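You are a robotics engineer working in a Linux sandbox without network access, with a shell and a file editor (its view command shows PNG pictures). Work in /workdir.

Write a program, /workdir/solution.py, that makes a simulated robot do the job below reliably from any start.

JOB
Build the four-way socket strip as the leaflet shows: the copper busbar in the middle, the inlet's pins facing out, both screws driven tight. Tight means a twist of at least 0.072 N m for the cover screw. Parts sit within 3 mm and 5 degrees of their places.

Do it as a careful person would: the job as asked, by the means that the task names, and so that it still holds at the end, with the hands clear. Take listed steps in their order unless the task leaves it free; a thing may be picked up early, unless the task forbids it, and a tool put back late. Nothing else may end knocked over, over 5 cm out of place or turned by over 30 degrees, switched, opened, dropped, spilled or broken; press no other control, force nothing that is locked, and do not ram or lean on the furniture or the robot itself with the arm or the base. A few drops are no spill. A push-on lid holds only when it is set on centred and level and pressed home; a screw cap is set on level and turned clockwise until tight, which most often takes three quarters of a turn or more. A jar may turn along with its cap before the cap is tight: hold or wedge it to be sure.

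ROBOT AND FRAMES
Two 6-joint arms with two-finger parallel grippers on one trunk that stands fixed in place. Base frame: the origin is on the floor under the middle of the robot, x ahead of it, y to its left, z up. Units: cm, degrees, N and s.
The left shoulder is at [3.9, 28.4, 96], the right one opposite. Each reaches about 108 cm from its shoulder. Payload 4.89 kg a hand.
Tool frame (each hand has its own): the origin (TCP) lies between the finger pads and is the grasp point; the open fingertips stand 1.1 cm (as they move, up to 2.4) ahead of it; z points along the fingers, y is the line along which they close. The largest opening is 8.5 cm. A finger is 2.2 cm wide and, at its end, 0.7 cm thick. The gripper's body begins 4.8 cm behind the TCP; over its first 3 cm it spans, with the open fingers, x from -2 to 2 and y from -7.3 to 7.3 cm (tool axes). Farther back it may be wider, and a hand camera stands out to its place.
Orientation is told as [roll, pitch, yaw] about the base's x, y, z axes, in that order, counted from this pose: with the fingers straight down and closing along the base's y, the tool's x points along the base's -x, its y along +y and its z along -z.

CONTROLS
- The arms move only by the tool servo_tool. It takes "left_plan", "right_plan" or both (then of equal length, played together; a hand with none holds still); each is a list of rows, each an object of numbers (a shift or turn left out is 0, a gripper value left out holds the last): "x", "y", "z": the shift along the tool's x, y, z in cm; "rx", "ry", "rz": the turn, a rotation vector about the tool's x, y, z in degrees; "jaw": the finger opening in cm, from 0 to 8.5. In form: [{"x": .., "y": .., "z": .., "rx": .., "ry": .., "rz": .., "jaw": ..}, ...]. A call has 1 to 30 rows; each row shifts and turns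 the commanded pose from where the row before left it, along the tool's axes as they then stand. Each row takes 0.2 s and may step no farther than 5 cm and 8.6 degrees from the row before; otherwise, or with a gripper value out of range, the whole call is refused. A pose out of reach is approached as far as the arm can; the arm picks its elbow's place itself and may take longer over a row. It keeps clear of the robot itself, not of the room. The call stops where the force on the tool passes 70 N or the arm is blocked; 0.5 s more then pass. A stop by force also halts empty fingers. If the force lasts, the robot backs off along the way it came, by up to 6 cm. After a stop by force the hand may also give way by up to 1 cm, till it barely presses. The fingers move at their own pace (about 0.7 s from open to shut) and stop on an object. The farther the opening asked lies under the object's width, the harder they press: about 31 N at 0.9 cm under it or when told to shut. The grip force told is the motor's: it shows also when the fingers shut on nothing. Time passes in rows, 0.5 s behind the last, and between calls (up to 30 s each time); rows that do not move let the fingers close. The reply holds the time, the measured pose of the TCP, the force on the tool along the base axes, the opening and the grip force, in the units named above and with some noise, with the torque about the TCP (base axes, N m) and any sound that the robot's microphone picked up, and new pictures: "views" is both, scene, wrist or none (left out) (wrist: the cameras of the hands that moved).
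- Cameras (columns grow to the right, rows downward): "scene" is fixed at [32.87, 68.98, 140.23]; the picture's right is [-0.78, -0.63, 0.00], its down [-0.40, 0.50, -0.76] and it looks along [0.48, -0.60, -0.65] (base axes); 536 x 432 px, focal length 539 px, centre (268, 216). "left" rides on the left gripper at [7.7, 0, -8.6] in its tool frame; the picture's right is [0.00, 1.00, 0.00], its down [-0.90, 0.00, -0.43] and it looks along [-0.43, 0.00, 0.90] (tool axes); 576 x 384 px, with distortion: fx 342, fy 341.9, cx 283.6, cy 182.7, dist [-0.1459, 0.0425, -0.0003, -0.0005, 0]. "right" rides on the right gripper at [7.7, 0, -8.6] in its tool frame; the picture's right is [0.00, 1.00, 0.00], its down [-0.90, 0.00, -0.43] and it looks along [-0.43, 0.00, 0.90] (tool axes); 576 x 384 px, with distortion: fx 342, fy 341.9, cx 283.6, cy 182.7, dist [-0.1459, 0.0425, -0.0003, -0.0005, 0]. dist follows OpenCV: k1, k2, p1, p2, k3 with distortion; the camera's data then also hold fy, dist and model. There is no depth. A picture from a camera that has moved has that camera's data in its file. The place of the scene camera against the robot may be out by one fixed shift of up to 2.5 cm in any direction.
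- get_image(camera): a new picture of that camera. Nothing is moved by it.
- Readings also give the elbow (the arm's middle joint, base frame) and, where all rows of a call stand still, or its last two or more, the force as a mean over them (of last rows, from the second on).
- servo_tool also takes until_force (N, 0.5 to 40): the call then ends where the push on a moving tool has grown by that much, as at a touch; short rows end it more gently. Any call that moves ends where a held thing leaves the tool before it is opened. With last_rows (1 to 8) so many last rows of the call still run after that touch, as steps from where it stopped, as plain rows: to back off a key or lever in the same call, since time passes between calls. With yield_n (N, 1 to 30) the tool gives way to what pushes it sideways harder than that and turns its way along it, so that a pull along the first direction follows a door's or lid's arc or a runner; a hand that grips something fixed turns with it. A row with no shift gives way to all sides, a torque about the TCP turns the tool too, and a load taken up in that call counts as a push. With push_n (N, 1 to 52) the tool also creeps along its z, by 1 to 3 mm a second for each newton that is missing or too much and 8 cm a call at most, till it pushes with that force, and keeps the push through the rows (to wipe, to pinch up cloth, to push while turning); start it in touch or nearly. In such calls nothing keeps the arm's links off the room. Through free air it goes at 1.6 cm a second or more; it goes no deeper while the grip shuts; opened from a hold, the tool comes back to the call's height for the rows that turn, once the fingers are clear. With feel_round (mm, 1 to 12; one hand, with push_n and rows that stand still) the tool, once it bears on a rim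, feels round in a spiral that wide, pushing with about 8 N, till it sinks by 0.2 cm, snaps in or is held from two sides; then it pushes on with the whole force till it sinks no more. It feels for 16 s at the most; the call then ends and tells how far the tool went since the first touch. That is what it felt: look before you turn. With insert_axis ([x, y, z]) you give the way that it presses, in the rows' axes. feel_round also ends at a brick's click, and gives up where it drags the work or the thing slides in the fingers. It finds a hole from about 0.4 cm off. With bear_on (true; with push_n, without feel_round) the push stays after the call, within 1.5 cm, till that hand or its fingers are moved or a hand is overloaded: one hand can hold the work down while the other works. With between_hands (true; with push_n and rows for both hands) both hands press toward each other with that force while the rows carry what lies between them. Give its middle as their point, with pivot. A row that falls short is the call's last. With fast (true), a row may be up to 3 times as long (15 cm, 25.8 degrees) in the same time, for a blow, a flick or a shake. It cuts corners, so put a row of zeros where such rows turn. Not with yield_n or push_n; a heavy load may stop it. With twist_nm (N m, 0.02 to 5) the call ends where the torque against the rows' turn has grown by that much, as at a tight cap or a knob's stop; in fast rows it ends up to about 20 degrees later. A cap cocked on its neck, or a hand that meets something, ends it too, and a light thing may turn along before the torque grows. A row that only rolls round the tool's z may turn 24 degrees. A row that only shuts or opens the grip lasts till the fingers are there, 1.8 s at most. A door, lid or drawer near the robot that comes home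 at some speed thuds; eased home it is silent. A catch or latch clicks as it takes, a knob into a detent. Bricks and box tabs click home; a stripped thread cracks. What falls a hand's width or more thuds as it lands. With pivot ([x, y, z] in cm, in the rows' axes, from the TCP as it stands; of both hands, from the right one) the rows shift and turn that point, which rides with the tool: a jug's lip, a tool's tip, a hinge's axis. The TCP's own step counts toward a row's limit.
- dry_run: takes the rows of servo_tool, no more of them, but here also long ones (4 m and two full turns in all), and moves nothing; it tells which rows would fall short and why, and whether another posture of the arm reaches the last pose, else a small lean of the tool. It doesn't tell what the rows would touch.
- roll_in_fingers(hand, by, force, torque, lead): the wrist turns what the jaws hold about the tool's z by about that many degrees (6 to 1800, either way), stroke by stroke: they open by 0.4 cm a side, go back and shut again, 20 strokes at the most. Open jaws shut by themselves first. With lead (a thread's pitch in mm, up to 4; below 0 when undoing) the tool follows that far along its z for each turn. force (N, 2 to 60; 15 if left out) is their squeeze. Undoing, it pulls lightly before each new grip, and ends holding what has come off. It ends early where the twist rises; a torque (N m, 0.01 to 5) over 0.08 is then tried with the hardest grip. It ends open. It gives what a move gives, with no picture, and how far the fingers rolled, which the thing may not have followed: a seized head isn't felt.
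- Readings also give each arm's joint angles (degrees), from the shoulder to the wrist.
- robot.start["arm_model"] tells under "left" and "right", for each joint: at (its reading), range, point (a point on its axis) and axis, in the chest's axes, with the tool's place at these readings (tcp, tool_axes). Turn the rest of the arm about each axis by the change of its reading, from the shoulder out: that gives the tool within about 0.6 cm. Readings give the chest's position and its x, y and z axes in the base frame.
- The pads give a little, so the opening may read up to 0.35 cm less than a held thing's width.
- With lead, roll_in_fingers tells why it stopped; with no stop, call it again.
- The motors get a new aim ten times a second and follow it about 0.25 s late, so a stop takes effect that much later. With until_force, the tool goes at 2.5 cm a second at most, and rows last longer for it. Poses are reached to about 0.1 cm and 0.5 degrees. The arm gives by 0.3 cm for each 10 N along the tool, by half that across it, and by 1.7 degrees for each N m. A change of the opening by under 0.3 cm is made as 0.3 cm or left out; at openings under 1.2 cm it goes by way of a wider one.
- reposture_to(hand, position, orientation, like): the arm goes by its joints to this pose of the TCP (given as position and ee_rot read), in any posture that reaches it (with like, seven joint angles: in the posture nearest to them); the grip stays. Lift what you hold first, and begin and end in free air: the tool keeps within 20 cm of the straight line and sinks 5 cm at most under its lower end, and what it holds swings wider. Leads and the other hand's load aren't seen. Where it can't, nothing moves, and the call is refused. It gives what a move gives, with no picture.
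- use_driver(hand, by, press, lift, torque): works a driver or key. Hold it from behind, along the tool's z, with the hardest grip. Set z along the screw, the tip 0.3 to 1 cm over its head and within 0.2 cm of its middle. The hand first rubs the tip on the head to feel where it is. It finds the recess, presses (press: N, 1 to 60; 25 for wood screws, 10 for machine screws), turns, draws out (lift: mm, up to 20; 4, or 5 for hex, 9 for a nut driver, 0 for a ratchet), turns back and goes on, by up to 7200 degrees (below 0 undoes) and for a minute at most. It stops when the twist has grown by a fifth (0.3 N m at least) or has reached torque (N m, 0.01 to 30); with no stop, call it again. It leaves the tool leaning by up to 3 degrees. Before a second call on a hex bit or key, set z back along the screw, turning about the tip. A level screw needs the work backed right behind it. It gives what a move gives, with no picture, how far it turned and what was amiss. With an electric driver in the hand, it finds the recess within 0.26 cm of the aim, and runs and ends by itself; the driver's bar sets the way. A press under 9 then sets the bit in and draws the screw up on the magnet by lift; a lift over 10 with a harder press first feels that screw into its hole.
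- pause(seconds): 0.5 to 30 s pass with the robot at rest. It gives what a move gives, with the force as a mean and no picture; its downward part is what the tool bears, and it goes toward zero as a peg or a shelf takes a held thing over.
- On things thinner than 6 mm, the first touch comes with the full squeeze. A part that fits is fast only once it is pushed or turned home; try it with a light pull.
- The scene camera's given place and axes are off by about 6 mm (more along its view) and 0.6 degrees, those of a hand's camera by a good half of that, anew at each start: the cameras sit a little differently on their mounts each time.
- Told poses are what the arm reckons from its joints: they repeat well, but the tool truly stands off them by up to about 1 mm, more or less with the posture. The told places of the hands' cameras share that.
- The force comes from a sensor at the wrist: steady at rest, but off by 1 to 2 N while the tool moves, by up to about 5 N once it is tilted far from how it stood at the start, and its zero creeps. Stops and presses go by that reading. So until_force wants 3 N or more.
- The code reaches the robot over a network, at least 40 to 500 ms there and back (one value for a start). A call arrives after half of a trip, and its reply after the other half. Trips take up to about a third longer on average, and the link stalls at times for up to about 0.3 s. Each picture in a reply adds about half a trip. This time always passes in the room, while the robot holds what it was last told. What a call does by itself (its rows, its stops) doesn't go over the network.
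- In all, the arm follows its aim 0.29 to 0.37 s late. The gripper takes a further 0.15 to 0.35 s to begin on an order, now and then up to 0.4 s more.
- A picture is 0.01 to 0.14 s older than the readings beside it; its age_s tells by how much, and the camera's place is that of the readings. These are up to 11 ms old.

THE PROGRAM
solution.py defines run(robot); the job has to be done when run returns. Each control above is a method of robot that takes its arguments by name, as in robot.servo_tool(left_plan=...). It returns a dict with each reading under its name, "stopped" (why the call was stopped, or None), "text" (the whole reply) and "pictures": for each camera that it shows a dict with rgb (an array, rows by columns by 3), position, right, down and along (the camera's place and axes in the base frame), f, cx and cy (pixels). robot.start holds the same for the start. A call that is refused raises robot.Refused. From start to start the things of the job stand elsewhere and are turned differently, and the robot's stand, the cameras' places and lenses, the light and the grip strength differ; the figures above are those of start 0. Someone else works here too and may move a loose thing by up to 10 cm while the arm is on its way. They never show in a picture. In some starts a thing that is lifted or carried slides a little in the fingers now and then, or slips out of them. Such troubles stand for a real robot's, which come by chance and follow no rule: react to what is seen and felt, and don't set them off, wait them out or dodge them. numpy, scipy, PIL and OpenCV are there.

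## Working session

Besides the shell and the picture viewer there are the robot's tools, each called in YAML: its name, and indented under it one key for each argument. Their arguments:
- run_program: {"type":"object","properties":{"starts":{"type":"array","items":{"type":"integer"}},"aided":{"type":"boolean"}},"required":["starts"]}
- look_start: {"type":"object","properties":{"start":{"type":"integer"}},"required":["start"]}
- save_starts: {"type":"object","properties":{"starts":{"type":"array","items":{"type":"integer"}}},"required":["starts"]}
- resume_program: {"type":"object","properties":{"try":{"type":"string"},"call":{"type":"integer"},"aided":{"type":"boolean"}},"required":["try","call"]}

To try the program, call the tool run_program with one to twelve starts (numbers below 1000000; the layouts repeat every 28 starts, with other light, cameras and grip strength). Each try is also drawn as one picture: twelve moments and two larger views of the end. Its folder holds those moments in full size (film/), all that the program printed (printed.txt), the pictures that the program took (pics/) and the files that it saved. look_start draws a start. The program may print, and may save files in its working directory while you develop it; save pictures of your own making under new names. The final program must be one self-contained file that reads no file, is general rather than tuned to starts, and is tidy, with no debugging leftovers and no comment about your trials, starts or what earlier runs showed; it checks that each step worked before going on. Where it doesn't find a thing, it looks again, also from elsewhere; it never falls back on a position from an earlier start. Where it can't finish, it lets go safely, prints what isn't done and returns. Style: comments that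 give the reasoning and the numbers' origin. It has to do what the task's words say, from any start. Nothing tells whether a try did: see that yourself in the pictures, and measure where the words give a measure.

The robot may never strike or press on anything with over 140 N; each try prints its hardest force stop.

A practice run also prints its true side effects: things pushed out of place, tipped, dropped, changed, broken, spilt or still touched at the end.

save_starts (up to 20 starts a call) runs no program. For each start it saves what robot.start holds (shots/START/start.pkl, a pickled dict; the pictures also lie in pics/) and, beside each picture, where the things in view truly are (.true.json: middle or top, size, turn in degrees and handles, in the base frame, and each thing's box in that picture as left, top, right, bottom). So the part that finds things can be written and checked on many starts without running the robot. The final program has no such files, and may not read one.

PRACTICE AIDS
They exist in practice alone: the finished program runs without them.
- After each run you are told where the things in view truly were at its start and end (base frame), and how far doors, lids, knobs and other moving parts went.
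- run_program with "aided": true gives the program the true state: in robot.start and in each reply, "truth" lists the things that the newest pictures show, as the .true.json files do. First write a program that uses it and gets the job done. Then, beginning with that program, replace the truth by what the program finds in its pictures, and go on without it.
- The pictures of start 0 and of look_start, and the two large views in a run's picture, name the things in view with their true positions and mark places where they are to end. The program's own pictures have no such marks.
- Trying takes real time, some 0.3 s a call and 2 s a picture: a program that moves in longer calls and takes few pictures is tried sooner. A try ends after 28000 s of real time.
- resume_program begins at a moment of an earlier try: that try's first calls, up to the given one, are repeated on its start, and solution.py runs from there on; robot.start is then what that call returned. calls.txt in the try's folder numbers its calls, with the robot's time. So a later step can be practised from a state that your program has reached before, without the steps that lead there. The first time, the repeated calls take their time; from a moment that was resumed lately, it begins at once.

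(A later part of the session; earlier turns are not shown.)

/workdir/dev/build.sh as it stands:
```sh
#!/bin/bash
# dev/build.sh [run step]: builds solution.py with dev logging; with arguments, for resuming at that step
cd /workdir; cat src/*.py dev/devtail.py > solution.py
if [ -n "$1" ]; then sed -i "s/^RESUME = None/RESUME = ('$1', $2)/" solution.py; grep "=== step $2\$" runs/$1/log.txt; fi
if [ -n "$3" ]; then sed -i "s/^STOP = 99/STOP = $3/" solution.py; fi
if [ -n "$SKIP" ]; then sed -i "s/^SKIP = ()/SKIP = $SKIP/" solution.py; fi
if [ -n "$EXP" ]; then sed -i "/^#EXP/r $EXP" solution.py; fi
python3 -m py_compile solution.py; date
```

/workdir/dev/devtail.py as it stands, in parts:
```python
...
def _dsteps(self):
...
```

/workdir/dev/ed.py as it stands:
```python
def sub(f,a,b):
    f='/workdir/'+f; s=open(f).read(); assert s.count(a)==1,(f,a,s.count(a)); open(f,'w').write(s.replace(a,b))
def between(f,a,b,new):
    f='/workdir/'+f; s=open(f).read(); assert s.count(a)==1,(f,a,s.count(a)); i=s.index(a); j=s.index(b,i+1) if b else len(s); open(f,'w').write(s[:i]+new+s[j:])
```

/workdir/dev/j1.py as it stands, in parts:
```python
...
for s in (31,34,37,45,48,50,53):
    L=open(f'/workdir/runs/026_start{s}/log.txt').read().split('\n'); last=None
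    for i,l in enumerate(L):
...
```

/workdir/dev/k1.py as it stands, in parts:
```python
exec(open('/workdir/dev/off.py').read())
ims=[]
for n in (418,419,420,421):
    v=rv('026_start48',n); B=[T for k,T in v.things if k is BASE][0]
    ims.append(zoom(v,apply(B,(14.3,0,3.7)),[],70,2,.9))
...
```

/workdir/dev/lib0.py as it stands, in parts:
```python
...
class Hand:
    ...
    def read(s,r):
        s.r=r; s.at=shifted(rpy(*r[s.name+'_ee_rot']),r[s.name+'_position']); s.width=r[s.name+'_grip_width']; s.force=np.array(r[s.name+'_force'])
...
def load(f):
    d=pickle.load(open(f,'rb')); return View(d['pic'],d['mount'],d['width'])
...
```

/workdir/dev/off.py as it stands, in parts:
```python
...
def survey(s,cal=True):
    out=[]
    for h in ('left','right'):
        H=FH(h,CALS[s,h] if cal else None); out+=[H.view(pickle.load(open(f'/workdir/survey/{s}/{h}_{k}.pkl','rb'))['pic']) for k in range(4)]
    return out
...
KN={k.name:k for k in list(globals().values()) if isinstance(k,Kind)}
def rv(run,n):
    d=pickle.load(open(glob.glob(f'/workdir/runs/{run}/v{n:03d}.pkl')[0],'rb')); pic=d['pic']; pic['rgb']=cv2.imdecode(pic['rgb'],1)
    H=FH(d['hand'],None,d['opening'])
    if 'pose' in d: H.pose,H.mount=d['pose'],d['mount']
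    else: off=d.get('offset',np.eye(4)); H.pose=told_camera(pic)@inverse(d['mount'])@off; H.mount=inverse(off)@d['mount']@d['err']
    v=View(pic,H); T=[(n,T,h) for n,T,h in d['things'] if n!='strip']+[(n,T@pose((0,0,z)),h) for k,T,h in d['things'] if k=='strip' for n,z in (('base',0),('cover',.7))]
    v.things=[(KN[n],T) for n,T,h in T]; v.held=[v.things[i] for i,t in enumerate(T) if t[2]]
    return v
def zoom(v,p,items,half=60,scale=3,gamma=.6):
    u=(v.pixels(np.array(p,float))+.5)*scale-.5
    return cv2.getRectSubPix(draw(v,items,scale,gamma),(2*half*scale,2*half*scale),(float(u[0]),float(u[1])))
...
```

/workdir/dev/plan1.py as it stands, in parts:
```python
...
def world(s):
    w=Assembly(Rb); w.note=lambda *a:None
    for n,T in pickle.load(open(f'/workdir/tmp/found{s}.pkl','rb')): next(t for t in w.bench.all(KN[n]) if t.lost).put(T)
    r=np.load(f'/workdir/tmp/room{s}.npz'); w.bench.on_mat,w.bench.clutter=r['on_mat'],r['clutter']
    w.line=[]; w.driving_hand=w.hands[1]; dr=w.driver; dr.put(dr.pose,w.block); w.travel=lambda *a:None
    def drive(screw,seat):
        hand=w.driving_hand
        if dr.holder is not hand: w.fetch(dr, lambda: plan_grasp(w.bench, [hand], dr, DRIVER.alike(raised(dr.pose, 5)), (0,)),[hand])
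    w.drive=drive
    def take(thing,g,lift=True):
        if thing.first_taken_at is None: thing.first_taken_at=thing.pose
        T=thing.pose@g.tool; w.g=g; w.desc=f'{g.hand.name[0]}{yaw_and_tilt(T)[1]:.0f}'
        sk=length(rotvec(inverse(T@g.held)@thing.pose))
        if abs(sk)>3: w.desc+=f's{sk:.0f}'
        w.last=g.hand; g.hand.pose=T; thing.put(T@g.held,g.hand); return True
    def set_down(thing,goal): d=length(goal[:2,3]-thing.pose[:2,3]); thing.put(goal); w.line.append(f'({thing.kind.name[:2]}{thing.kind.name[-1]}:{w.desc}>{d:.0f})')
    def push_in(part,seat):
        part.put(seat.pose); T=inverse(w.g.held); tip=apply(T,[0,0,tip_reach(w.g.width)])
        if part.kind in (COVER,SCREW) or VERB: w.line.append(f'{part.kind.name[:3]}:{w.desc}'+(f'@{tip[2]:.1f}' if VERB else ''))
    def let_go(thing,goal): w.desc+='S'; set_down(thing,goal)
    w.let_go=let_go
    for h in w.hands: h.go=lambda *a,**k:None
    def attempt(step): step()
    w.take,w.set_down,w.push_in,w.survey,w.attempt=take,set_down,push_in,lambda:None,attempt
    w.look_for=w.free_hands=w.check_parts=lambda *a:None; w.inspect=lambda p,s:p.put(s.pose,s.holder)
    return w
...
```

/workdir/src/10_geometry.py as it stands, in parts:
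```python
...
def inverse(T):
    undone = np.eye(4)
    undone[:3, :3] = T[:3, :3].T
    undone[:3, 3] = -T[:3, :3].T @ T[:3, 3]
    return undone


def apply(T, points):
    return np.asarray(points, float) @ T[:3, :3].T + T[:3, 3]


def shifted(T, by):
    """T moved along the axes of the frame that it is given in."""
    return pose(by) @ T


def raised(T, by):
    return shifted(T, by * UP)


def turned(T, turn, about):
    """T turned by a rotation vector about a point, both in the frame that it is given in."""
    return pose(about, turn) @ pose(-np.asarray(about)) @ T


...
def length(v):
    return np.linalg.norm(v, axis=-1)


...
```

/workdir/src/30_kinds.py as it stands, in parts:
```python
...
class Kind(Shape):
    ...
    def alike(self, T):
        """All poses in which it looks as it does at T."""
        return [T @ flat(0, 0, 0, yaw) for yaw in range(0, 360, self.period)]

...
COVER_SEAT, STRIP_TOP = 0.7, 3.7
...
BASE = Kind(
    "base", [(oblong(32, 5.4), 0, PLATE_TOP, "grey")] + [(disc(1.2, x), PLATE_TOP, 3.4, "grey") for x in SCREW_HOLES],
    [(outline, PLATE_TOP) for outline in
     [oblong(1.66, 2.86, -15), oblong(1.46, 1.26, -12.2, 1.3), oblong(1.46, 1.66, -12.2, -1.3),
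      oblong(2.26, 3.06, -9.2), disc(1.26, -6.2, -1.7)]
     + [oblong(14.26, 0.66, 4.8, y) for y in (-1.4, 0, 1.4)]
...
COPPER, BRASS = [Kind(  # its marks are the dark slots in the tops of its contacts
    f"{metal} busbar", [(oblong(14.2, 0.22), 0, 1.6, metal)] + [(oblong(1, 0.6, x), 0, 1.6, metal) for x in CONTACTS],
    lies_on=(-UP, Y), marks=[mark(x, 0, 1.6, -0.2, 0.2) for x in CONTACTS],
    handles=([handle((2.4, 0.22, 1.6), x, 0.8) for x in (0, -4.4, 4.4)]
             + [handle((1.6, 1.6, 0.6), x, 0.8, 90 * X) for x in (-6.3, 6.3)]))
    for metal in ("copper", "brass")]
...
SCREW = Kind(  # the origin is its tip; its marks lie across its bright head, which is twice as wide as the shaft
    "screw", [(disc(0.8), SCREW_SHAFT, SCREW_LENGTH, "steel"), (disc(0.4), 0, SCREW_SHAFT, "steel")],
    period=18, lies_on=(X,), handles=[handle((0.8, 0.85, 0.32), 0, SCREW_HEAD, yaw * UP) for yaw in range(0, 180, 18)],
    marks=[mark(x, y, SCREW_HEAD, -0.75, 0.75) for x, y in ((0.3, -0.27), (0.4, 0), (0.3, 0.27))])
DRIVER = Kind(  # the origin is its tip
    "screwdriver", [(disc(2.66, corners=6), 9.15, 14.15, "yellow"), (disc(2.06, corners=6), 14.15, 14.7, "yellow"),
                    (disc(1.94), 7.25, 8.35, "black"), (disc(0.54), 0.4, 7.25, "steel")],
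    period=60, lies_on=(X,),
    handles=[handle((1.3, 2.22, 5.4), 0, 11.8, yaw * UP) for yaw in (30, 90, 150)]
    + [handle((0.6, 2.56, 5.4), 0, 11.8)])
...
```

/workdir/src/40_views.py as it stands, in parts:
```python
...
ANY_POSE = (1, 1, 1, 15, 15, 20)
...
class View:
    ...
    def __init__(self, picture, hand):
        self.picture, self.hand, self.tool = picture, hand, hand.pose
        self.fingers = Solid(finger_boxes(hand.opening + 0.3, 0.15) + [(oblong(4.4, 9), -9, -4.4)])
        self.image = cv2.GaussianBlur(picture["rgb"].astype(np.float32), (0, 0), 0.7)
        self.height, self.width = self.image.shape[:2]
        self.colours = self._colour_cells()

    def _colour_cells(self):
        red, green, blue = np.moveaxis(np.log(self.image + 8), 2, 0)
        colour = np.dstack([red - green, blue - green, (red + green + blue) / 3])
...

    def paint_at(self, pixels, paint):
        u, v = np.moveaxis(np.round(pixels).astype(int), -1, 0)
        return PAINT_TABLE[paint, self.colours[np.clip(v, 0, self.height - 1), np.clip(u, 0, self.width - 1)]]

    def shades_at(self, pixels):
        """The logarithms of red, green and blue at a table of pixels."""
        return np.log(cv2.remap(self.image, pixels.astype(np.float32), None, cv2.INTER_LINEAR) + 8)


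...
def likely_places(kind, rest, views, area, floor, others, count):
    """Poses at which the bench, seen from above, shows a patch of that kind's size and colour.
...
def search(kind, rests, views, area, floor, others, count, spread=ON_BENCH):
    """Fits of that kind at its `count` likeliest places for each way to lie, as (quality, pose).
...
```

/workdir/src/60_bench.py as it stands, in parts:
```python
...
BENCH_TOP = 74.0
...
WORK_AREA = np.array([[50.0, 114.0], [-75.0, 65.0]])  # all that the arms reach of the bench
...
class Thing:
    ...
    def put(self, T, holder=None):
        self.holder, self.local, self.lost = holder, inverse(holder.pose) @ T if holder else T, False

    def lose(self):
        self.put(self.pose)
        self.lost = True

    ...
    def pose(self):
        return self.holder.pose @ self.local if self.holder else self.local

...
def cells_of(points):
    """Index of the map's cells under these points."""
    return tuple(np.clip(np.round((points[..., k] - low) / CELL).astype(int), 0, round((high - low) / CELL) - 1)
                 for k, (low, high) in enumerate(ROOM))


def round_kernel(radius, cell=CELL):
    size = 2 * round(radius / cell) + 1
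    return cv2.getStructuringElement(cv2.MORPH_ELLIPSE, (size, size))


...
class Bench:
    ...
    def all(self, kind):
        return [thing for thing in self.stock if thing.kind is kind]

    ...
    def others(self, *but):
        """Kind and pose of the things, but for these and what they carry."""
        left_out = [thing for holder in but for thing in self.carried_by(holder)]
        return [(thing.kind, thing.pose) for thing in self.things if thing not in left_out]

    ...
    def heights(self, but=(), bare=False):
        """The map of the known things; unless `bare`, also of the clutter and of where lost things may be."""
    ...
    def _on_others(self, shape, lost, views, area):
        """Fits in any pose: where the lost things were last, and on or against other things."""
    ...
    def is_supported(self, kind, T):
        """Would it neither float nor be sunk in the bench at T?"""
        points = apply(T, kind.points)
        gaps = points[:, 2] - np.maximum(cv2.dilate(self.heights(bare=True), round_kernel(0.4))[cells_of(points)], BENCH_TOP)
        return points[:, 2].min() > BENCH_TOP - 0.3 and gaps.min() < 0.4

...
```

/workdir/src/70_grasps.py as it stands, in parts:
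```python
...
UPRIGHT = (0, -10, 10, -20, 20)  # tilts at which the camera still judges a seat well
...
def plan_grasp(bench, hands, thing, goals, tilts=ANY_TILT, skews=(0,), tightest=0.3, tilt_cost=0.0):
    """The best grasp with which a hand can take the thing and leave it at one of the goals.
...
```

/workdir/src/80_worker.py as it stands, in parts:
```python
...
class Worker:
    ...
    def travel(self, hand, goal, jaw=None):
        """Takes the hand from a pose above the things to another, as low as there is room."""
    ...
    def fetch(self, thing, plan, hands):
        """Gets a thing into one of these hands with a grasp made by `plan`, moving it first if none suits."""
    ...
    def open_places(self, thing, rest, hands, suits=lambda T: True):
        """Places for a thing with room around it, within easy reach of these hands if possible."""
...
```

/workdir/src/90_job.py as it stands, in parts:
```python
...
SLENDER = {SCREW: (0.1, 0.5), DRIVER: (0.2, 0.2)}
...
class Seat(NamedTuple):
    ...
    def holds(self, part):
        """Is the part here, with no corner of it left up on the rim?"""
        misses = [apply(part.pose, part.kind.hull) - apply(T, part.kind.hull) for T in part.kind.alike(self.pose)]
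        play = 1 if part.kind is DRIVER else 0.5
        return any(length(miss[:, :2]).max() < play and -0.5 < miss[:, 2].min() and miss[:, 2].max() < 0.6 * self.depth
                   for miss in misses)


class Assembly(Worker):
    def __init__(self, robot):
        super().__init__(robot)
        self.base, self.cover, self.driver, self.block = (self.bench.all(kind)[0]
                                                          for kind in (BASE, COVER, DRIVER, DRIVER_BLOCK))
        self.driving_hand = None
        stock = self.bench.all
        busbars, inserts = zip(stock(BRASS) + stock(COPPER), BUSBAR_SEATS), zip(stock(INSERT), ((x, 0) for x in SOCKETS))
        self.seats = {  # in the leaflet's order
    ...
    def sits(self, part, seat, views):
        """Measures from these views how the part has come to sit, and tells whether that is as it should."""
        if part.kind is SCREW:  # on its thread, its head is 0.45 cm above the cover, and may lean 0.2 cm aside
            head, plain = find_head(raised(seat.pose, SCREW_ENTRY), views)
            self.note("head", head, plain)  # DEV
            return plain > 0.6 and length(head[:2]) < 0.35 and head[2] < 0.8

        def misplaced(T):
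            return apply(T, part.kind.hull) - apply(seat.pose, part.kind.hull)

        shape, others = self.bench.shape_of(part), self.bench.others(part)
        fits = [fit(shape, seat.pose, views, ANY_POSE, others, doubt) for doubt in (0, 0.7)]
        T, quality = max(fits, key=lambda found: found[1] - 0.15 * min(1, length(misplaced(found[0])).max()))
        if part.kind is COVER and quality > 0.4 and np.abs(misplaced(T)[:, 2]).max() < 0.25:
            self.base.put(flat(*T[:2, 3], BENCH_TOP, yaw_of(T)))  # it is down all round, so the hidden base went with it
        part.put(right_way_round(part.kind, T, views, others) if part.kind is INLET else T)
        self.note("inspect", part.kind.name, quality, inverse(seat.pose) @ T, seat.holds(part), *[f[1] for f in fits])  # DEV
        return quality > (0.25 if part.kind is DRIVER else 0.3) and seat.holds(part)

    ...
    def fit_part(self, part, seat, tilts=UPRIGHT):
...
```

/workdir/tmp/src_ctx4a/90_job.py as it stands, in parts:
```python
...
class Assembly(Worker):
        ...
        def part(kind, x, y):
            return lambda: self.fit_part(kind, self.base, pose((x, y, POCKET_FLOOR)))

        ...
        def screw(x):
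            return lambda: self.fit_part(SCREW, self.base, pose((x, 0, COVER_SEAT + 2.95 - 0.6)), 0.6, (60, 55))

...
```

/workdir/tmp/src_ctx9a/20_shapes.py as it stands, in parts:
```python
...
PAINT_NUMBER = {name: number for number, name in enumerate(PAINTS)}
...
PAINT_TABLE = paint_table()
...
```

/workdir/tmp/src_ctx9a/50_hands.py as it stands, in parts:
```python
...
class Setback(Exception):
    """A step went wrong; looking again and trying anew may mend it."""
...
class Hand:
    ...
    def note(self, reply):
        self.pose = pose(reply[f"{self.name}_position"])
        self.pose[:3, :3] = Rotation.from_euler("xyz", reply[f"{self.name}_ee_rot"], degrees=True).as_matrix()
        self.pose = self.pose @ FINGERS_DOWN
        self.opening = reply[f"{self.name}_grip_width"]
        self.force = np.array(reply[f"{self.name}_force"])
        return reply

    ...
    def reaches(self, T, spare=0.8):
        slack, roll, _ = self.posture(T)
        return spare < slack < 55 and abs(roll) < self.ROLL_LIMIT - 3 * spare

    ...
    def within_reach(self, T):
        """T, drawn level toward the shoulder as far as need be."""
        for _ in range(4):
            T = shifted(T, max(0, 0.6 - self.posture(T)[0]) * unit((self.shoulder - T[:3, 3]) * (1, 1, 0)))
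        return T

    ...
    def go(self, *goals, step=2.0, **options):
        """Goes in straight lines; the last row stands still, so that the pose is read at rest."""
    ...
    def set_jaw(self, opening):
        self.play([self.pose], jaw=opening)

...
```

View /workdir/tmp/a.png

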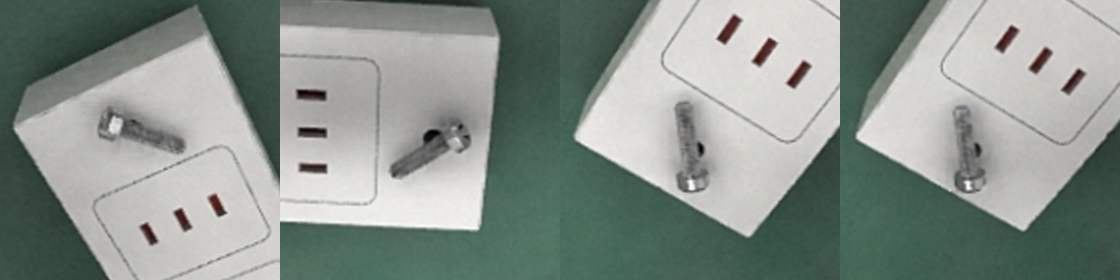

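```bash
cd /workdir && export OMP_NUM_THREADS=1 OPENBLAS_NUM_THREADS=1 && cat > dev/k2.py <<'E'
exec(open('/workdir/dev/off.py').read())
def bench(v,lostk):
    b=Bench(); st=pickle.load(open('/workdir/runs/026_start48/state18.pkl','rb'))
    b.on_mat=np.unpackbits(st['on_mat']).reshape(b.on_mat.shape)>0
    for k,T in v.things:
        t=next(t for t in b.all(k) if t.lost); t.put(T)
    return b
for ns in ((421,422,423),(197,198,199),(451,452,453),(455,456,457)):
    vs=[rv('026_start48',n) for n in ns]; b=bench(vs[0],SCREW)
    B=b.all(BASE)[0].pose
    for t in b.all(SCREW):
        if not t.lost and length(inverse(B)@t.pose[:,3]-[-6.2,0,2.9,1])>1: t.lose()
    lost=[t for t in b.all(SCREW) if t.lost]
    for t in lost: t.put(B@pose((14.8,0,2.9))); t.lose()
    mid=apply(B,(14.8,0,0)); area=mid[:2,None]+np.array([-1,1])*14.2
    f1=search(SCREW,SCREW.rests,vs,area,b.floor,b.others(),6); f2=b._on_others(SCREW,lost,vs,area)
    print(ns[0],*[f'{q:.2f}{np.round(T[:3,3],1).tolist()}' for q,T in sorted(f1,key=lambda f:-f[0])[:3]],'|',*[f'{q:.2f}{np.round(T[:3,3],1).tolist()}{"" if b.is_supported(SCREW,T) else "U"}' for q,T in sorted(f2,key=lambda f:-f[0])[:3]])
for s in (0,3,5,7,9,11,13,16,18,22,25):
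    vs=survey(s); b=Bench(); r=np.load(f'/workdir/tmp/room{s}.npz'); b.on_mat=r['on_mat']; F=pickle.load(open(f'/workdir/tmp/found{s}.pkl','rb'))
    o=[(KN[n],T) for n,T in F if n!='screw']; tr=[T for n,T in F if n=='screw']
    f=sorted(search(SCREW,SCREW.rests,vs,WORK_AREA,b.floor,o,7),key=lambda f:-f[0])
    near=lambda T,U: length(apply(T,SCREW.middle)-apply(U,SCREW.middle))<1.2
    print(s,*[f'{max([q for q,T in f if near(T,U)]+[0]):.2f}' for U in tr],f'false {max([q for q,T in f if not any(near(T,U) for U in tr)]+[0]):.2f}',end='; ')
E
python3 dev/k2.py; echo; python3 - <<'E'
import sys; sys.path.insert(0,'dev')
from ed import *
sub('src/40_views.py','''        self.colours = self._colour_cells()
''','''        self.colours = self._colour_cells()
        # The median over 31 pixels wipes out what is as thin as a screw.
        self.stands_out = np.clip(length(np.log((self.image + 8) / (cv2.medianBlur(picture["rgb"], 31) + 8.0))) / 0.25, 0, 1)
''')
between('src/40_views.py','    def paint_at','    def shades_at','''    def paint_at(self, pixels, paint):
        """How well these pixels go with a paint. Steel is told from white and grey by being on thin things only."""
        u, v = np.moveaxis(np.round(pixels).astype(int), -1, 0)
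        at = np.clip(v, 0, self.height - 1), np.clip(u, 0, self.width - 1)
        return PAINT_TABLE[paint, self.colours[at]] * np.where(paint == PAINT_NUMBER["steel"], self.stands_out[at], 1)

''')
E
python3 dev/k2.py
```

```text
421 0.12[72.9, 0.4, 74.2] 0.11[72.9, -0.3, 74.2] 0.10[78.4, 3.7, 74.2] | 0.43[75.7, 7.1, 78.1] 0.35[75.7, 6.2, 76.9] 0.34[75.8, 6.7, 76.8]
197 0.13[73.7, 7.0, 74.2] 0.04[72.9, 4.1, 74.2] 0.04[72.9, 0.8, 74.2] | 0.61[76.0, 4.8, 76.7] 0.23[76.0, 5.7, 76.8] 0.22[75.8, 4.4, 77.5]
451 0.13[72.3, 4.4, 74.2] 0.07[73.0, 2.2, 74.2] 0.06[73.5, 6.8, 74.2] | 0.47[77.0, 5.2, 78.4] 0.42[75.7, 5.9, 76.9] 0.38[75.1, 6.0, 76.8]
455 0.61[76.3, 13.3, 74.2] 0.36[72.2, -6.9, 74.2] 0.22[78.5, 12.4, 74.2] | 0.21[75.8, -6.3, 78.0] 0.14[71.7, -6.7, 78.1] 0.13[71.6, -4.7, 78.3]U
0 0.67 0.66 false 0.16; 3 0.72 0.62 false 0.10; 5 0.63 0.60 false 0.17; 7 0.68 0.67 false 0.11; 9 0.66 0.62 false 0.11; 11 0.71 0.60 false 0.12; 13 0.70 0.66 false 0.10; 16 0.67 false 0.12; 18 0.77 0.62 false 0.10; 22 0.69 0.66 false 0.12; 25 0.61 0.58 false 0.11; 
421 0.14[72.8, -1.9, 74.2] 0.12[73.2, 6.7, 74.2] 0.10[72.9, -0.3, 74.2] | 0.53[75.6, 6.9, 78.3] 0.41[76.8, 4.8, 77.8] 0.33[75.7, 6.2, 76.9]
197 0.21[73.4, 7.0, 74.2] 0.07[73.3, 0.3, 74.2] 0.05[72.2, -2.2, 74.2] | 0.48[75.5, 6.5, 76.4] 0.37[75.9, 4.1, 77.7] 0.22[76.0, 5.7, 76.8]
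451 0.16[73.3, 7.5, 74.2] 0.11[73.1, 3.7, 74.2] 0.05[73.2, 5.2, 74.2] | 0.47[75.4, 6.9, 78.6] 0.38[75.7, 5.9, 76.9] 0.34[76.0, 5.8, 76.2]
455 0.61[76.3, 13.3, 74.2] 0.22[72.1, -9.8, 74.2] 0.20[76.6, 13.2, 74.2] | 0.22[73.5, -1.6, 78.1] 0.21[75.8, -6.2, 78.0] 0.08[73.9, -5.9, 78.0]
0 0.65 0.63 false 0.13; 3 0.69 0.61 false 0.11; 5 0.58 0.59 false 0.09; 7 0.68 0.55 false 0.11; 9 0.63 0.60 false 0.11; 11 0.66 0.58 false 0.10; 13 0.74 0.61 false 0.12; 16 0.66 false 0.60; 18 0.75 0.57 false 0.13; 22 0.68 0.62 false 0.11; 25 0.59 0.63 false 0.11; 
```

```bash
cd /workdir && export OMP_NUM_THREADS=1 OPENBLAS_NUM_THREADS=1 && cat > dev/k3.py <<'E'
exec(open('/workdir/dev/k2.py').read().split('for ns in')[0])
rows=[]
for ns in ((421,422,423),(451,452,453),(197,198,199)):
    vs=[rv('026_start48',n) for n in ns]; b=bench(vs[0],SCREW); B=b.all(BASE)[0].pose
    for t in b.all(SCREW):
        if not t.lost and length(inverse(B)@t.pose[:,3]-[-6.2,0,2.9,1])>1: t.lose()
    mid=apply(B,(14.8,0,0)); area=mid[:2,None]+np.array([-1,1])*14.2; others=b.others()
    tops=cv2.dilate(b.heights(bare=True),round_kernel(.4)); tops=np.where(cv2.dilate(tops,round_kernel(1.5))>0,np.maximum(tops,BENCH_TOP),np.nan)
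    floor=lambda p: tops[cells_of(p)]
    print([fmt(T) for T in likely_places(SCREW,SCREW.rests[0],vs,area,floor,[],3)])
    ims=[]
    for sp in (ANY_POSE,(1,1,.1,2,2,20)):
        f=sorted(search(SCREW,SCREW.rests,vs,area,floor,others,3,sp),key=lambda f:-f[0]); print([round(q,2) for q,T in f],fmt(f[0][1]))
        ims+=[zoom(v,apply(B,(14.3,0,3.7)),[(SCREW,f[0][1])],45,2,.9) for v in vs]
    rows.append(np.hstack(ims))
cv2.imwrite('tmp/a.png',np.vstack(rows))
E
python3 dev/k3.py
```

```text
[[76.01, 5.76, 77.7, 0.0, 0.0, 128.57], [75.81, -8.24, 77.7, 0.0, 0.0, 0.0], [79.61, -7.64, 74.0, 0.0, 0.0, 102.86]]
[np.float64(0.53), np.float64(0.41), np.float64(0.1), np.float64(0.06), np.float64(0.0), np.float64(0.0)] [75.56, 6.95, 78.3, 54.34, 91.92, -48.18]
[np.float64(0.47), np.float64(0.46), np.float64(0.12), np.float64(0.1), np.float64(0.0), np.float64(0.0)] [75.5, 6.86, 77.98, 46.07, 76.69, -48.52]
[[76.01, 5.96, 77.7, 0.0, 0.0, 128.57], [77.61, -7.04, 77.7, 0.0, 0.0, 102.86], [75.81, -8.24, 77.7, 0.0, 0.0, 0.0]]
[np.float64(0.47), np.float64(0.33), np.float64(0.12), np.float64(0.11), np.float64(0.08), np.float64(0.08)] [75.45, 6.9, 78.58, 62.62, 102.04, -32.02]
[np.float64(0.48), np.float64(0.32), np.float64(0.14), np.float64(0.13), np.float64(0.09), np.float64(0.07)] [75.57, 6.85, 77.86, 47.21, 75.55, -49.33]
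[[76.13, 5.78, 77.7, 0.0, 0.0, 77.14], [80.73, 0.58, 74.0, 0.0, 0.0, 0.0], [80.73, 1.78, 74.0, 0.0, 0.0, 0.0]]
[np.float64(0.37), np.float64(0.14), np.float64(0.02), np.float64(0.02), np.float64(0.02), np.float64(0.01)] [75.94, 4.1, 77.74, -55.78, 61.47, 71.44]
[np.float64(0.34), np.float64(0.15), np.float64(0.04), np.float64(0.03), np.float64(0.01), np.float64(0.0)] [75.47, 4.14, 77.93, -52.5, 70.96, 58.43]
```

View /workdir/tmp/a.png

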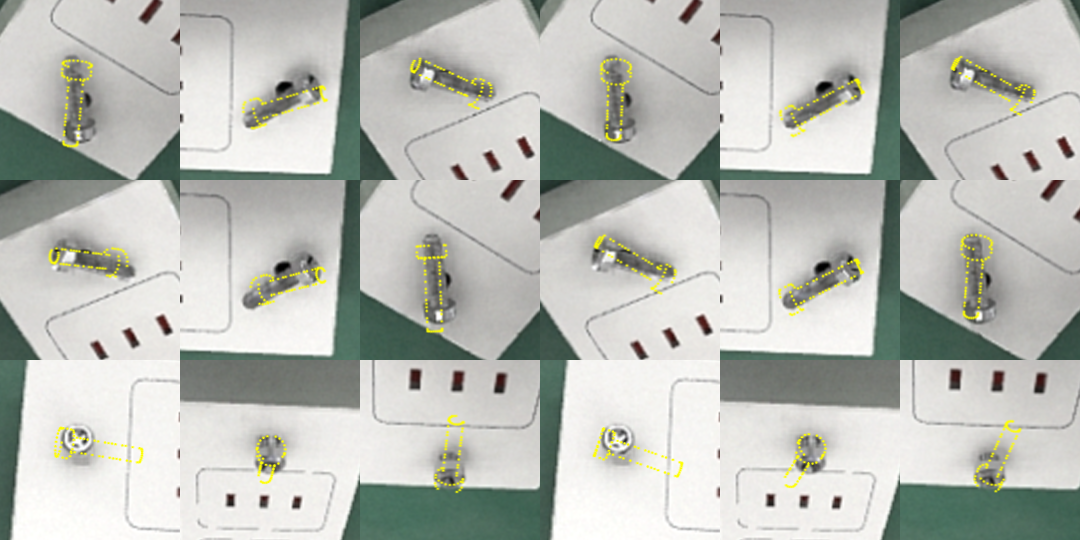

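```bash
cd /workdir && export OMP_NUM_THREADS=1 OPENBLAS_NUM_THREADS=1 && python3 - <<'E'
import sys; sys.path.insert(0,'dev')
from ed import *
between('src/90_job.py','        play = 1 if','class Assembly','''        play, sunk = (1, 1.5) if part.kind in SLENDER else (0.5, 0.5)  # a screw may be on its thread, or driven
        return any(length(miss[:, :2]).max() < play and -sunk < miss[:, 2].min() and miss[:, 2].max() < 0.6 * self.depth
                   for miss in misses)


''')
sub('src/90_job.py','and head[2] < 0.8','')
sub('src/90_job.py','< 0.35 \n','< 0.35\n')
E
grep -H -B2 -E "left the tool|not in the jaws" runs/026_*/log.txt | grep -E "gripped|left the tool|not in the jaws" | grep -v ">>" | sed 's/runs\/026_start//; s/\/log.txt//' | cut -c1-100 | head -30; cat dev/e9.py | head -40
```

```text
45-693s c245 p65 gripped shutter 0.00 3.00 [-0.05 -0.04 -0.06 | -0.1 0.2 -0.1]
45:695s c246 p65 SETBACK the shutter is not in the jaws as it should be
45-843s c302 p77 gripped shutter 3.01 3.00 [0.04 0.04 0.01 | 0.1 0.1 0.1]
45:848s c304 p77 SETBACK stopped in row 8 (right hand): the held thing left the tool; the commanded 
45:1089s c406 p101 SETBACK stopped in row 6 (right hand): the held thing left the tool; the commande
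48-221s c76 p27 gripped brass busbar 0.15 0.22 [0.05 0.04 0.02 | -0.0 0.3 -0.2]
48:225s c78 p27 SETBACK stopped in row 7 (left hand): the held thing left the tool; the commanded po
48-776s c308 p88 gripped shutter 3.00 3.00 [0.02 0.04 0.01 | -0.1 -0.1 0.1]
48:780s c310 p88 SETBACK stopped in row 5 (right hand): the held thing left the tool; the commanded 
48-1299s c522 p135 gripped inlet 2.81 2.80 [0.06 -0.00 0.02 | 0.4 -0.0 -0.1]
48:1306s c524 p135 SETBACK stopped in row 19 (right hand): the held thing left the tool; the command
48-1353s c538 p139 gripped inlet 2.81 2.80 [-0.00 -0.00 -0.05 | 0.1 0.1 -0.1]
48:1356s c540 p139 SETBACK stopped in row 5 (right hand): the held thing left the tool; the commande
48-1623s c640 p163 gripped cover 5.89 5.90 [-0.06 0.02 0.04 | -0.2 0.3 -0.0]
48:1625s c641 p163 SETBACK stopped in row 7 (right hand): the held thing left the tool; the commande
48-1886s c736 p185 gripped screw 0.00 0.85 [-0.03 0.02 0.10 | -0.0 0.2 -0.2]
48:1888s c737 p185 SETBACK the screw is not in the jaws as it should be
48-2542s c992 p284 gripped screw 0.00 0.85 [-0.02 0.05 0.00 | -0.3 -0.3 0.3]
48:2544s c993 p284 SETBACK the screw is not in the jaws as it should be
48-3534s c1385 p454 gripped screw 0.42 0.85 [0.01 0.00 0.01 | 0.4 0.0 -0.0]
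48:3536s c1386 p454 SETBACK the screw is not in the jaws as it should be
def _exp_steps(self):
    _dsteps(self)
    def go():
        driver, hand = self.driver, self.driving_hand
        for k, torques in ((0, (0.1, 0.1, 0.1)), (1, (0.05, 0.1, 0.1, 0.13, 0.16, 0.2, 0.25, 0.3, 0.4, 0.55, 0.8))):
            def goal(height):
                poses = [flat(*apply(self.base.pose, (SCREW_HOLES[k], 0, STRIP_TOP + height)), yaw) @ inverse(driver.local) for yaw in range(0, 360, 15)]
                return min(poses, key=lambda T: abs(hand.posture(T)[1]))
            self.travel(hand, goal(4)); view = hand.look(); self.confirm(self.base, [view]); self.note('head', *find_head(self.base.pose @ pose((SCREW_HOLES[k], 0, STRIP_TOP)), [view]))
            hand.go(goal(1.3), step=0.5); hand.settle(goal(1.3), 10)
            for tq in torques:
                for _ in range(3):
                    r = hand.note(self.robot.use_driver(hand=hand.name, by=3600, press=10, lift=4, torque=tq))
                    self.note('DRV', tq, (inverse(self.base.pose @ pose((SCREW_HOLES[k], 0, STRIP_TOP))) @ driver.pose)[:3, 3], r['turned'], r['stopped'], r[hand.name + '_moment'], hand.force, [k for k in r if not k.startswith(('left', 'right', 'chest'))] if tq == .05 else '')
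                    if r['stopped']: break
                if r['stopped'] != 'the twist has grown': break
            hand.rise(3); view = hand.look(); self.confirm(self.base, [view]);  self.note('head', *find_head(self.base.pose @ pose((SCREW_HOLES[k], 0, STRIP_TOP)), [view]))
        self.put_driver_back()
        for k in (0, 1):
            views = self.look_round(apply(self.base.pose, (SCREW_HOLES[k], 0, STRIP_TOP)), 3, 18); self.confirm(self.base, views)
            self.note('head', *find_head(self.base.pose @ pose((SCREW_HOLES[k], 0, STRIP_TOP)), views))
    return [('g', go)]
Assembly.steps = _exp_steps
Assembly.attempt = lambda self, step: step()
```

```bash
cd /workdir && cat > dev/e14.py <<'E'
def _exp_steps(self):
    steps = _dsteps(self); rng = np.random.default_rng(int(abs(self.hands[0].pose[0, 3]) * 100))
    def once(drop, then):
        done = []
        def f():
            if not done:
                if drop(): done.append(1); raise Setback('dropped on purpose')
            then()
        return 'x', f
    def drop_driver(share):
        def f():
            hand, d = self.driving_hand, self.driver
            self.fetch(d, lambda: plan_grasp(self.bench, [hand], d, DRIVER.alike(raised(d.pose, 5)), (0,)), [hand])
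            spot = self.open_places(d, DRIVER.rests[0], [hand])[0]
            to = hand.within_reach(shifted(hand.pose, share * (apply(spot, DRIVER.middle) - d.middle) * (1, 1, 0)))
            hand.go(to, step=3); hand.go(shifted(hand.pose, np.r_[rng.normal(0, 1, 2), 0]), jaw=5); self.note('DROPPED driver'); return True
        return f
    def drop_side(part, roll):
        def f():
            self.fetch(part, lambda: plan_grasp(self.bench, self.hands, part, [raised(part.pose, 8)], UPRIGHT), self.hands); hand = part.holder
            for spot in self.open_places(part, part.kind.rests[0], self.hands):
                T = turned(raised(spot, 6), roll * spot[:3, 0], apply(raised(spot, 6), part.kind.middle)) @ inverse(part.local)
                if hand.reaches(T, 3) and hand.reaches(raised(spot, 8) @ inverse(part.local), 3): break
            self.travel(hand, raised(spot, 8) @ inverse(part.local)); hand.go(T); hand.set_jaw(8.5); hand.go(raised(spot, 12) @ inverse(part.local)); self.note('DROPPED', part.kind.name); return True
        return f
    bar = self.bench.all(BRASS)[0]
    return [steps[0], once(drop_side(bar, 50), steps[1][1]), once(drop_driver(1), self.put_driver_back), once(drop_driver(0.15), self.put_driver_back), once(drop_driver(0.6), self.put_driver_back),
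            once(drop_side(self.cover, 50), lambda: self.fit_part(self.cover, Seat(self.base, pose((0, 0, COVER_SEAT)), 0.5))), steps[-1]]
Assembly.steps = _exp_steps
E
EXP=dev/e14.py dev/build.sh
```

```text
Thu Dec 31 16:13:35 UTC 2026
```

run_program:
  starts: [34,50]

```text
start 34: the program ran to its end; ended at 3848 s after 1377 calls; force stops 0; side effects: none; picture: runs/038_start34/film.png
truly, at the start (base frame, cm): strip base middle [81.4, -1.5, 75.7], turned -92.0 degrees; brass busbar middle [65.4, 24.2, 75.2], turned -80.0 degrees; copper busbar middle [91.7, 44.7, 74.8], turned 75.0 degrees; brass busbar middle [68.9, 24.8, 75.2], turned -80.0 degrees; socket insert middle [89.0, 20.2, 75.1], turned -159.0 degrees; safety shutter middle [70.8, -32.3, 74.5], turned 112.0 degrees; socket insert middle [83.7, 43.1, 75.1], turned -57.0 degrees; safety shutter middle [69.9, -20.4, 74.5], turned -89.0 degrees; socket insert middle [66.0, 8.1, 75.1], turned 61.0 degrees; safety shutter middle [73.9, 10.8, 74.5], turned 57.0 degrees; socket insert middle [92.4, 28.0, 75.1], turned -100.0 degrees; safety shutter middle [81.5, -21.9, 74.5], turned -78.0 degrees; power inlet middle [69.4, -37.5, 75.2], turned -18.0 degrees; overload cutout middle [87.7, -2.9, 75.8], turned 79.0 degrees; surge block middle [85.9, -22.2, 75.1], turned 39.0 degrees; rocker unit middle [70.5, -25.8, 75.9], turned -165.0 degrees
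truly, at the end (base frame, cm): strip base middle [81.4, -1.5, 75.7], turned -92.0 degrees; copper busbar middle [91.7, 44.7, 74.8], turned 75.0 degrees; brass busbar middle [68.9, 24.8, 75.2], turned -80.0 degrees; socket insert middle [89.0, 20.2, 75.1], turned -159.0 degrees; safety shutter middle [70.8, -32.3, 74.5], turned 112.0 degrees; socket insert middle [83.7, 43.1, 75.1], turned -57.0 degrees; safety shutter middle [69.9, -20.4, 74.5], turned -89.0 degrees; socket insert middle [66.0, 8.1, 75.1], turned 61.0 degrees; safety shutter middle [73.9, 10.8, 74.5], turned 57.0 degrees; socket insert middle [92.4, 28.0, 75.1], turned -100.0 degrees; safety shutter middle [81.5, -21.9, 74.5], turned -78.0 degrees; power inlet middle [69.4, -37.5, 75.2], turned -18.0 degrees; overload cutout middle [87.7, -2.9, 75.8], turned 79.0 degrees; surge block middle [85.9, -22.2, 75.1], turned 39.0 degrees; rocker unit middle [70.5, -25.8, 75.9], turned -165.0 degrees; pilot lens middle [76.7, -28.7, 75.8], turned -175.0 degrees
end 3847.8 1377 324

start 50: the program ran to its end; ended at 3264 s after 1133 calls; force stops 0; side effects: none; picture: runs/038_start50/film.png
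truly, at the start (base frame, cm): strip base middle [71.8, -11.6, 75.7], turned 81.0 degrees; brass busbar middle [62.4, 23.3, 75.2], turned -94.0 degrees; copper busbar middle [103.3, 20.5, 74.8], turned 163.0 degrees; brass busbar middle [75.1, 23.3, 74.8], turned -102.0 degrees; socket insert middle [85.0, 16.1, 75.1], turned 105.0 degrees; safety shutter middle [81.4, -19.6, 74.5], turned -172.0 degrees; socket insert middle [84.2, 38.3, 75.1], turned -149.0 degrees; safety shutter middle [64.0, -41.8, 74.5], turned -113.0 degrees; socket insert middle [83.1, 26.0, 75.1], turned 133.0 degrees; safety shutter middle [61.3, -7.3, 74.5], turned 76.0 degrees; socket insert middle [71.2, 39.8, 75.1], turned -42.0 degrees; safety shutter middle [70.1, -38.9, 74.5], turned -95.0 degrees; power inlet middle [73.7, -44.0, 75.2], turned -119.0 degrees; overload cutout middle [96.3, -38.5, 75.8], turned -88.0 degrees; surge block middle [68.3, -30.5, 75.1], turned -22.0 degrees; rocker unit middle [94.2, -24.2, 75.9], turned 49.0 degrees
truly, at the end (base frame, cm): strip base middle [71.8, -11.6, 75.7], turned 81.0 degrees; brass busbar middle [73.9, -7.1, 75.2], turned -99.0 degrees; copper busbar middle [103.3, 20.5, 74.8], turned 163.0 degrees; brass busbar middle [75.1, 23.3, 74.8], turned -102.0 degrees; socket insert middle [85.0, 16.1, 75.1], turned 105.0 degrees; safety shutter middle [81.4, -19.6, 74.5], turned -172.0 degrees; socket insert middle [84.2, 38.3, 75.1], turned -149.0 degrees; safety shutter middle [64.0, -41.8, 74.5], turned -113.0 degrees; socket insert middle [83.1, 26.0, 75.1], turned 133.0 degrees; safety shutter middle [61.3, -7.3, 74.5], turned 76.0 degrees; socket insert middle [71.2, 39.8, 75.1], turned -42.0 degrees; safety shutter middle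 [70.1, -38.9, 74.5], turned -95.0 degrees; power inlet middle [73.7, -44.0, 75.2], turned -119.0 degrees; overload cutout middle [96.3, -38.5, 75.8], turned -88.0 degrees; surge block middle [68.3, -30.5, 75.1], turned -22.0 degrees; rocker unit middle [94.2, -24.2, 75.9], turned 49.0 degrees
Giving up, since the screwdriver is nowhere to be seen. Not done: x, x, x, putting the screwdriver back.
end 3264.1 1133 312
```

```bash
cd /workdir; for s in 34 50; do echo "== $s"; grep -E "SETBACK|DROPPED|looked|gripped|offered|inspect|touch gap|felt|Trace|Error" runs/038_start$s/log.txt | awk '{ $1=""; print }' | cut -c1-135 | head -42; done
```

```text
== 34
 c50 p21 gripped brass busbar 0.16 0.22 [0.00 0.04 0.04 | 0.2 -0.0 0.2]
 c55 p21 DROPPED brass busbar
 c55 p21 SETBACK dropped on purpose
 c63 p24 looked for brass busbar 0.42 ('0.51', '[74.54 -3.53 74.30 | -81.5 -45.2 45.2]') []
 c69 p25 gripped brass busbar 1.59 1.60 [0.05 -0.09 0.03 | 0.0 0.0 0.1]
 c74 p26 offered 0.63 [0.02 0.04 -0.07 | 0.0 0.0 -0.2] 0.95
 c90 p29 looked for brass busbar 0.30 ('0.78', '[70.03 -0.96 74.00 | 0.0 -0.0 60.4]') []
 c96 p30 gripped brass busbar 0.16 0.22 [0.01 -0.03 -0.01 | -0.1 0.2 -0.1]
 c108 p32 touch gap -0.11 [0.02 0.02 0.11 | -0.2 0.0 0.1] [0.2, -0.2, 1.1]
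 c116 p35 inspect brass busbar 0.74 [-0.02 0.06 -0.07 | 1.2 -0.1 -0.0] True 0.74 0.73
 c122 p36 gripped screwdriver's block 7.05 7.00 [-0.00 0.03 0.11 | -0.0 -0.0 -0.3]
 c131 p37 gripped screwdriver 2.24 2.22 [-0.02 -0.06 -0.03 | 0.1 0.1 0.2]
 c134 p37 DROPPED driver
 c134 p37 SETBACK dropped on purpose
 c142 p40 looked for screwdriver 0.42 ('0.42', '[75.75 -45.32 74.22 | 50.5 72.9 -55.9]') []
 c149 p41 gripped screwdriver 2.59 2.56 [-0.03 -0.00 0.05 | -0.3 -0.2 0.2]
 c159 p43 touch gap 4.85 [-3.08 0.00 -3.75 | 0.2 -0.6 -0.1] [0.7, -1.4, 1.6]
 c179 p43 felt 4.48 [-2.30 -0.29 -3.91 | -0.8 -0.4 -0.1] [1.2, -0.2, 1.8]
 c191 p45 touch gap 4.41 [-2.84 0.00 -3.37 | -0.2 -0.2 0.1] [0.6, -0.5, 1.0]
 c193 p45 felt 4.20 [-2.72 -0.14 -3.19 | -0.9 -1.8 -0.4] [0.7, -1.0, 1.2]
 c203 p47 touch gap 4.12 [-2.62 -0.00 -3.18 | 0.1 -0.2 0.0] [1.1, -1.3, 0.9]
 c205 p47 felt -3.25 [2.03 -0.30 2.54 | -0.8 4.7 -3.1] [0.1, -0.8, 1.2]
 c213 p50 inspect screwdriver 0.05 [-0.14 0.20 0.05 | 0.9 0.5 2.4] True 0.05 0.09
 c213 p50 SETBACK the screwdriver does not sit as it should
 c220 p53 looked for screwdriver 0.42 True ['screwdriver']
 c244 p64 looked for screwdriver 0.30 ('0.39', '[79.67 -39.73 80.51 | 9.1 89.9 -8.5]') []
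 c250 p65 gripped screwdriver 2.59 2.56 [0.02 0.03 -0.02 | 0.1 0.1 0.1]
 c262 p66 gripped screwdriver 2.59 2.56 [-0.04 0.05 0.07 | 0.2 0.1 -0.2]
 c271 p68 touch gap 4.85 [-3.07 0.07 -3.75 | 0.2 -0.6 0.1] [0.6, -1.0, 1.9]
 c293 p68 felt 4.44 [-3.15 0.01 -3.16 | -0.5 -0.1 -1.1] [0.3, -0.7, 2.7]
 c302 p70 touch gap 4.49 [-2.88 -0.04 -3.45 | -0.1 -0.2 0.2] [0.4, -1.1, 1.7]
 c304 p70 felt 4.28 [-2.81 0.03 -3.23 | -1.5 -0.6 -1.6] [0.7, -1.5, 3.3]
 c315 p72 touch gap 4.07 [-2.56 -0.04 -3.16 | 0.0 0.0 -0.1] [0.6, -1.2, 0.8]
 c317 p72 felt -3.02 [2.11 -0.02 2.18 | 0.4 3.0 -0.3] [0.5, -1.1, 1.7]
 c325 p75 inspect screwdriver 0.03 [0.07 -0.03 -0.02 | -0.3 0.0 1.3] True 0.03 0.04
 c325 p75 SETBACK the screwdriver does not sit as it should
 c332 p78 looked for screwdriver 0.42 True ['screwdriver']
 c356 p89 looked for screwdriver 0.30 ('0.59', '[87.34 -31.86 80.40 | 50.0 79.2 -50.2]') []
 c363 p90 gripped screwdriver 2.59 2.56 [-0.01 0.00 0.04 | 0.1 -0.1 0.1]
 c375 p91 gripped screwdriver 2.59 2.56 [0.12 -0.05 -0.01 | -0.2 0.1 0.2]
 c382 p93 touch gap 4.84 [-3.07 0.02 -3.74 | -0.4 -0.5 -0.5] [0.8, -1.1, 2.2]
 c410 p93 felt 4.37 [-2.59 -0.23 -3.52 | -0.0 -0.3 -0.2] [0.7, -1.9, 2.7]
== 50
 c66 p31 looked for inlet 0.30 ('0.61', '[73.69 -43.97 74.00 | -0.0 -0.0 -118.2]') []
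 c73 p32 gripped brass busbar 0.17 0.22 [-0.01 -0.02 -0.03 | -0.1 0.3 -0.3]
 c78 p32 DROPPED brass busbar
 c78 p32 SETBACK dropped on purpose
 c87 p35 looked for brass busbar 0.42 ('0.54', '[67.80 11.25 74.30 | -89.9 3.9 -3.9]') []
 c93 p36 gripped brass busbar 1.60 1.60 [-0.09 -0.09 -0.06 | -0.1 0.2 -0.2]
 c98 p37 offered 0.57 [-0.13 -0.07 -0.14 | -0.0 -0.0 0.2] 0.87
 c114 p40 looked for brass busbar 0.30 ('0.72', '[65.98 3.01 74.00 | 0.0 -0.0 89.8]') []
 c120 p41 gripped brass busbar 0.17 0.22 [-0.01 0.02 0.05 | -0.3 -0.1 -0.1]
 c132 p43 touch gap -0.02 [0.03 -0.00 0.02 | -0.0 0.1 -0.2] [-0.6, -1.4, 0.8]
 c140 p46 inspect brass busbar 0.81 [-0.01 0.08 -0.02 | 3.1 0.3 0.3] True 0.81 0.81
 c146 p47 gripped screwdriver 2.24 2.22 [0.02 0.01 -0.02 | 0.2 -0.3 0.4]
 c149 p47 DROPPED driver
 c149 p47 SETBACK dropped on purpose
 c157 p50 looked for screwdriver 0.42 True ['screwdriver']
 c181 p61 looked for screwdriver 0.30 ('0.45', '[91.02 -56.79 74.67 | -49.3 77.9 51.2]') []
 c187 p62 gripped screwdriver 2.58 2.56 [0.04 -0.02 0.06 | -0.2 0.3 -0.1]
 c199 p63 gripped screwdriver 2.58 2.56 [-0.03 0.05 0.02 | 0.2 0.1 0.5]
 c206 p65 touch gap 4.84 [-3.11 0.04 -3.71 | -0.0 -0.4 0.1] [2.0, -0.1, 3.0]
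 c232 p65 felt 4.37 [-2.49 0.19 -3.61 | -0.3 -0.6 -0.5] [1.4, 1.3, 3.7]
 c242 p67 touch gap 4.36 [-2.80 0.02 -3.34 | 0.1 -0.4 -0.1] [1.8, 0.1, 2.4]
 c244 p67 felt 4.17 [-2.82 -0.02 -3.08 | -0.8 -0.4 -0.9] [1.5, 0.5, 3.2]
 c253 p69 touch gap 4.01 [-2.63 -0.01 -3.03 | 0.5 -0.8 -0.2] [2.2, 0.9, 3.4]
 c255 p69 felt -2.97 [2.37 0.10 1.90 | 0.6 4.6 -2.1] [1.3, -0.5, 1.9]
 c263 p72 inspect screwdriver 0.05 [-0.03 0.16 0.01 | 0.7 0.2 -0.6] True 0.05 0.07
 c263 p72 SETBACK the screwdriver does not sit as it should
 c270 p75 looked for screwdriver 0.42 True ['screwdriver']
 c294 p86 looked for screwdriver 0.30 ('0.50', '[82.34 -57.10 80.33 | -42.8 81.6 43.3]') []
 c300 p87 gripped screwdriver 2.58 2.56 [-0.01 -0.04 -0.06 | -0.2 0.0 0.3]
 c312 p88 gripped screwdriver 2.58 2.56 [-0.01 0.02 0.05 | 0.0 0.1 -0.3]
 c322 p90 touch gap 4.84 [-3.10 0.03 -3.72 | -0.0 -0.4 0.1] [1.1, -0.4, 2.3]
 c350 p90 felt 4.40 [-2.55 -0.53 -3.60 | 0.1 -0.3 0.1] [1.9, 0.3, 5.4]
 c362 p92 touch gap 4.50 [-2.92 0.00 -3.42 | -0.0 -0.3 0.1] [1.1, 0.0, 2.5]
 c364 p92 felt 4.34 [-2.77 0.21 -3.34 | -0.1 -0.6 -1.0] [1.0, -0.8, 3.1]
 c376 p94 touch gap 4.23 [-2.72 0.03 -3.24 | 0.3 0.0 0.0] [0.9, -0.4, 3.3]
 c380 p94 felt -2.02 [1.19 0.03 1.64 | -0.3 -0.2 -1.6] [0.3, -3.6, 5.7]
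 c388 p97 inspect screwdriver 0.06 [-0.05 0.07 0.02 | 0.5 0.2 -2.8] True 0.06 0.07
 c388 p97 SETBACK the screwdriver does not sit as it should
 c395 p100 looked for screwdriver 0.42 True ['screwdriver']
 c419 p111 looked for screwdriver 0.30 ('0.50', '[84.54 -58.60 80.36 | -51.8 78.1 52.2]') []
 c425 p112 gripped screwdriver 2.58 2.56 [-0.06 -0.01 0.14 | 0.3 0.4 -0.1]
 c433 p114 touch gap 4.24 [2.97 -0.01 -3.03 | -0.4 0.4 -0.2] [1.0, -0.5, 2.1]
```

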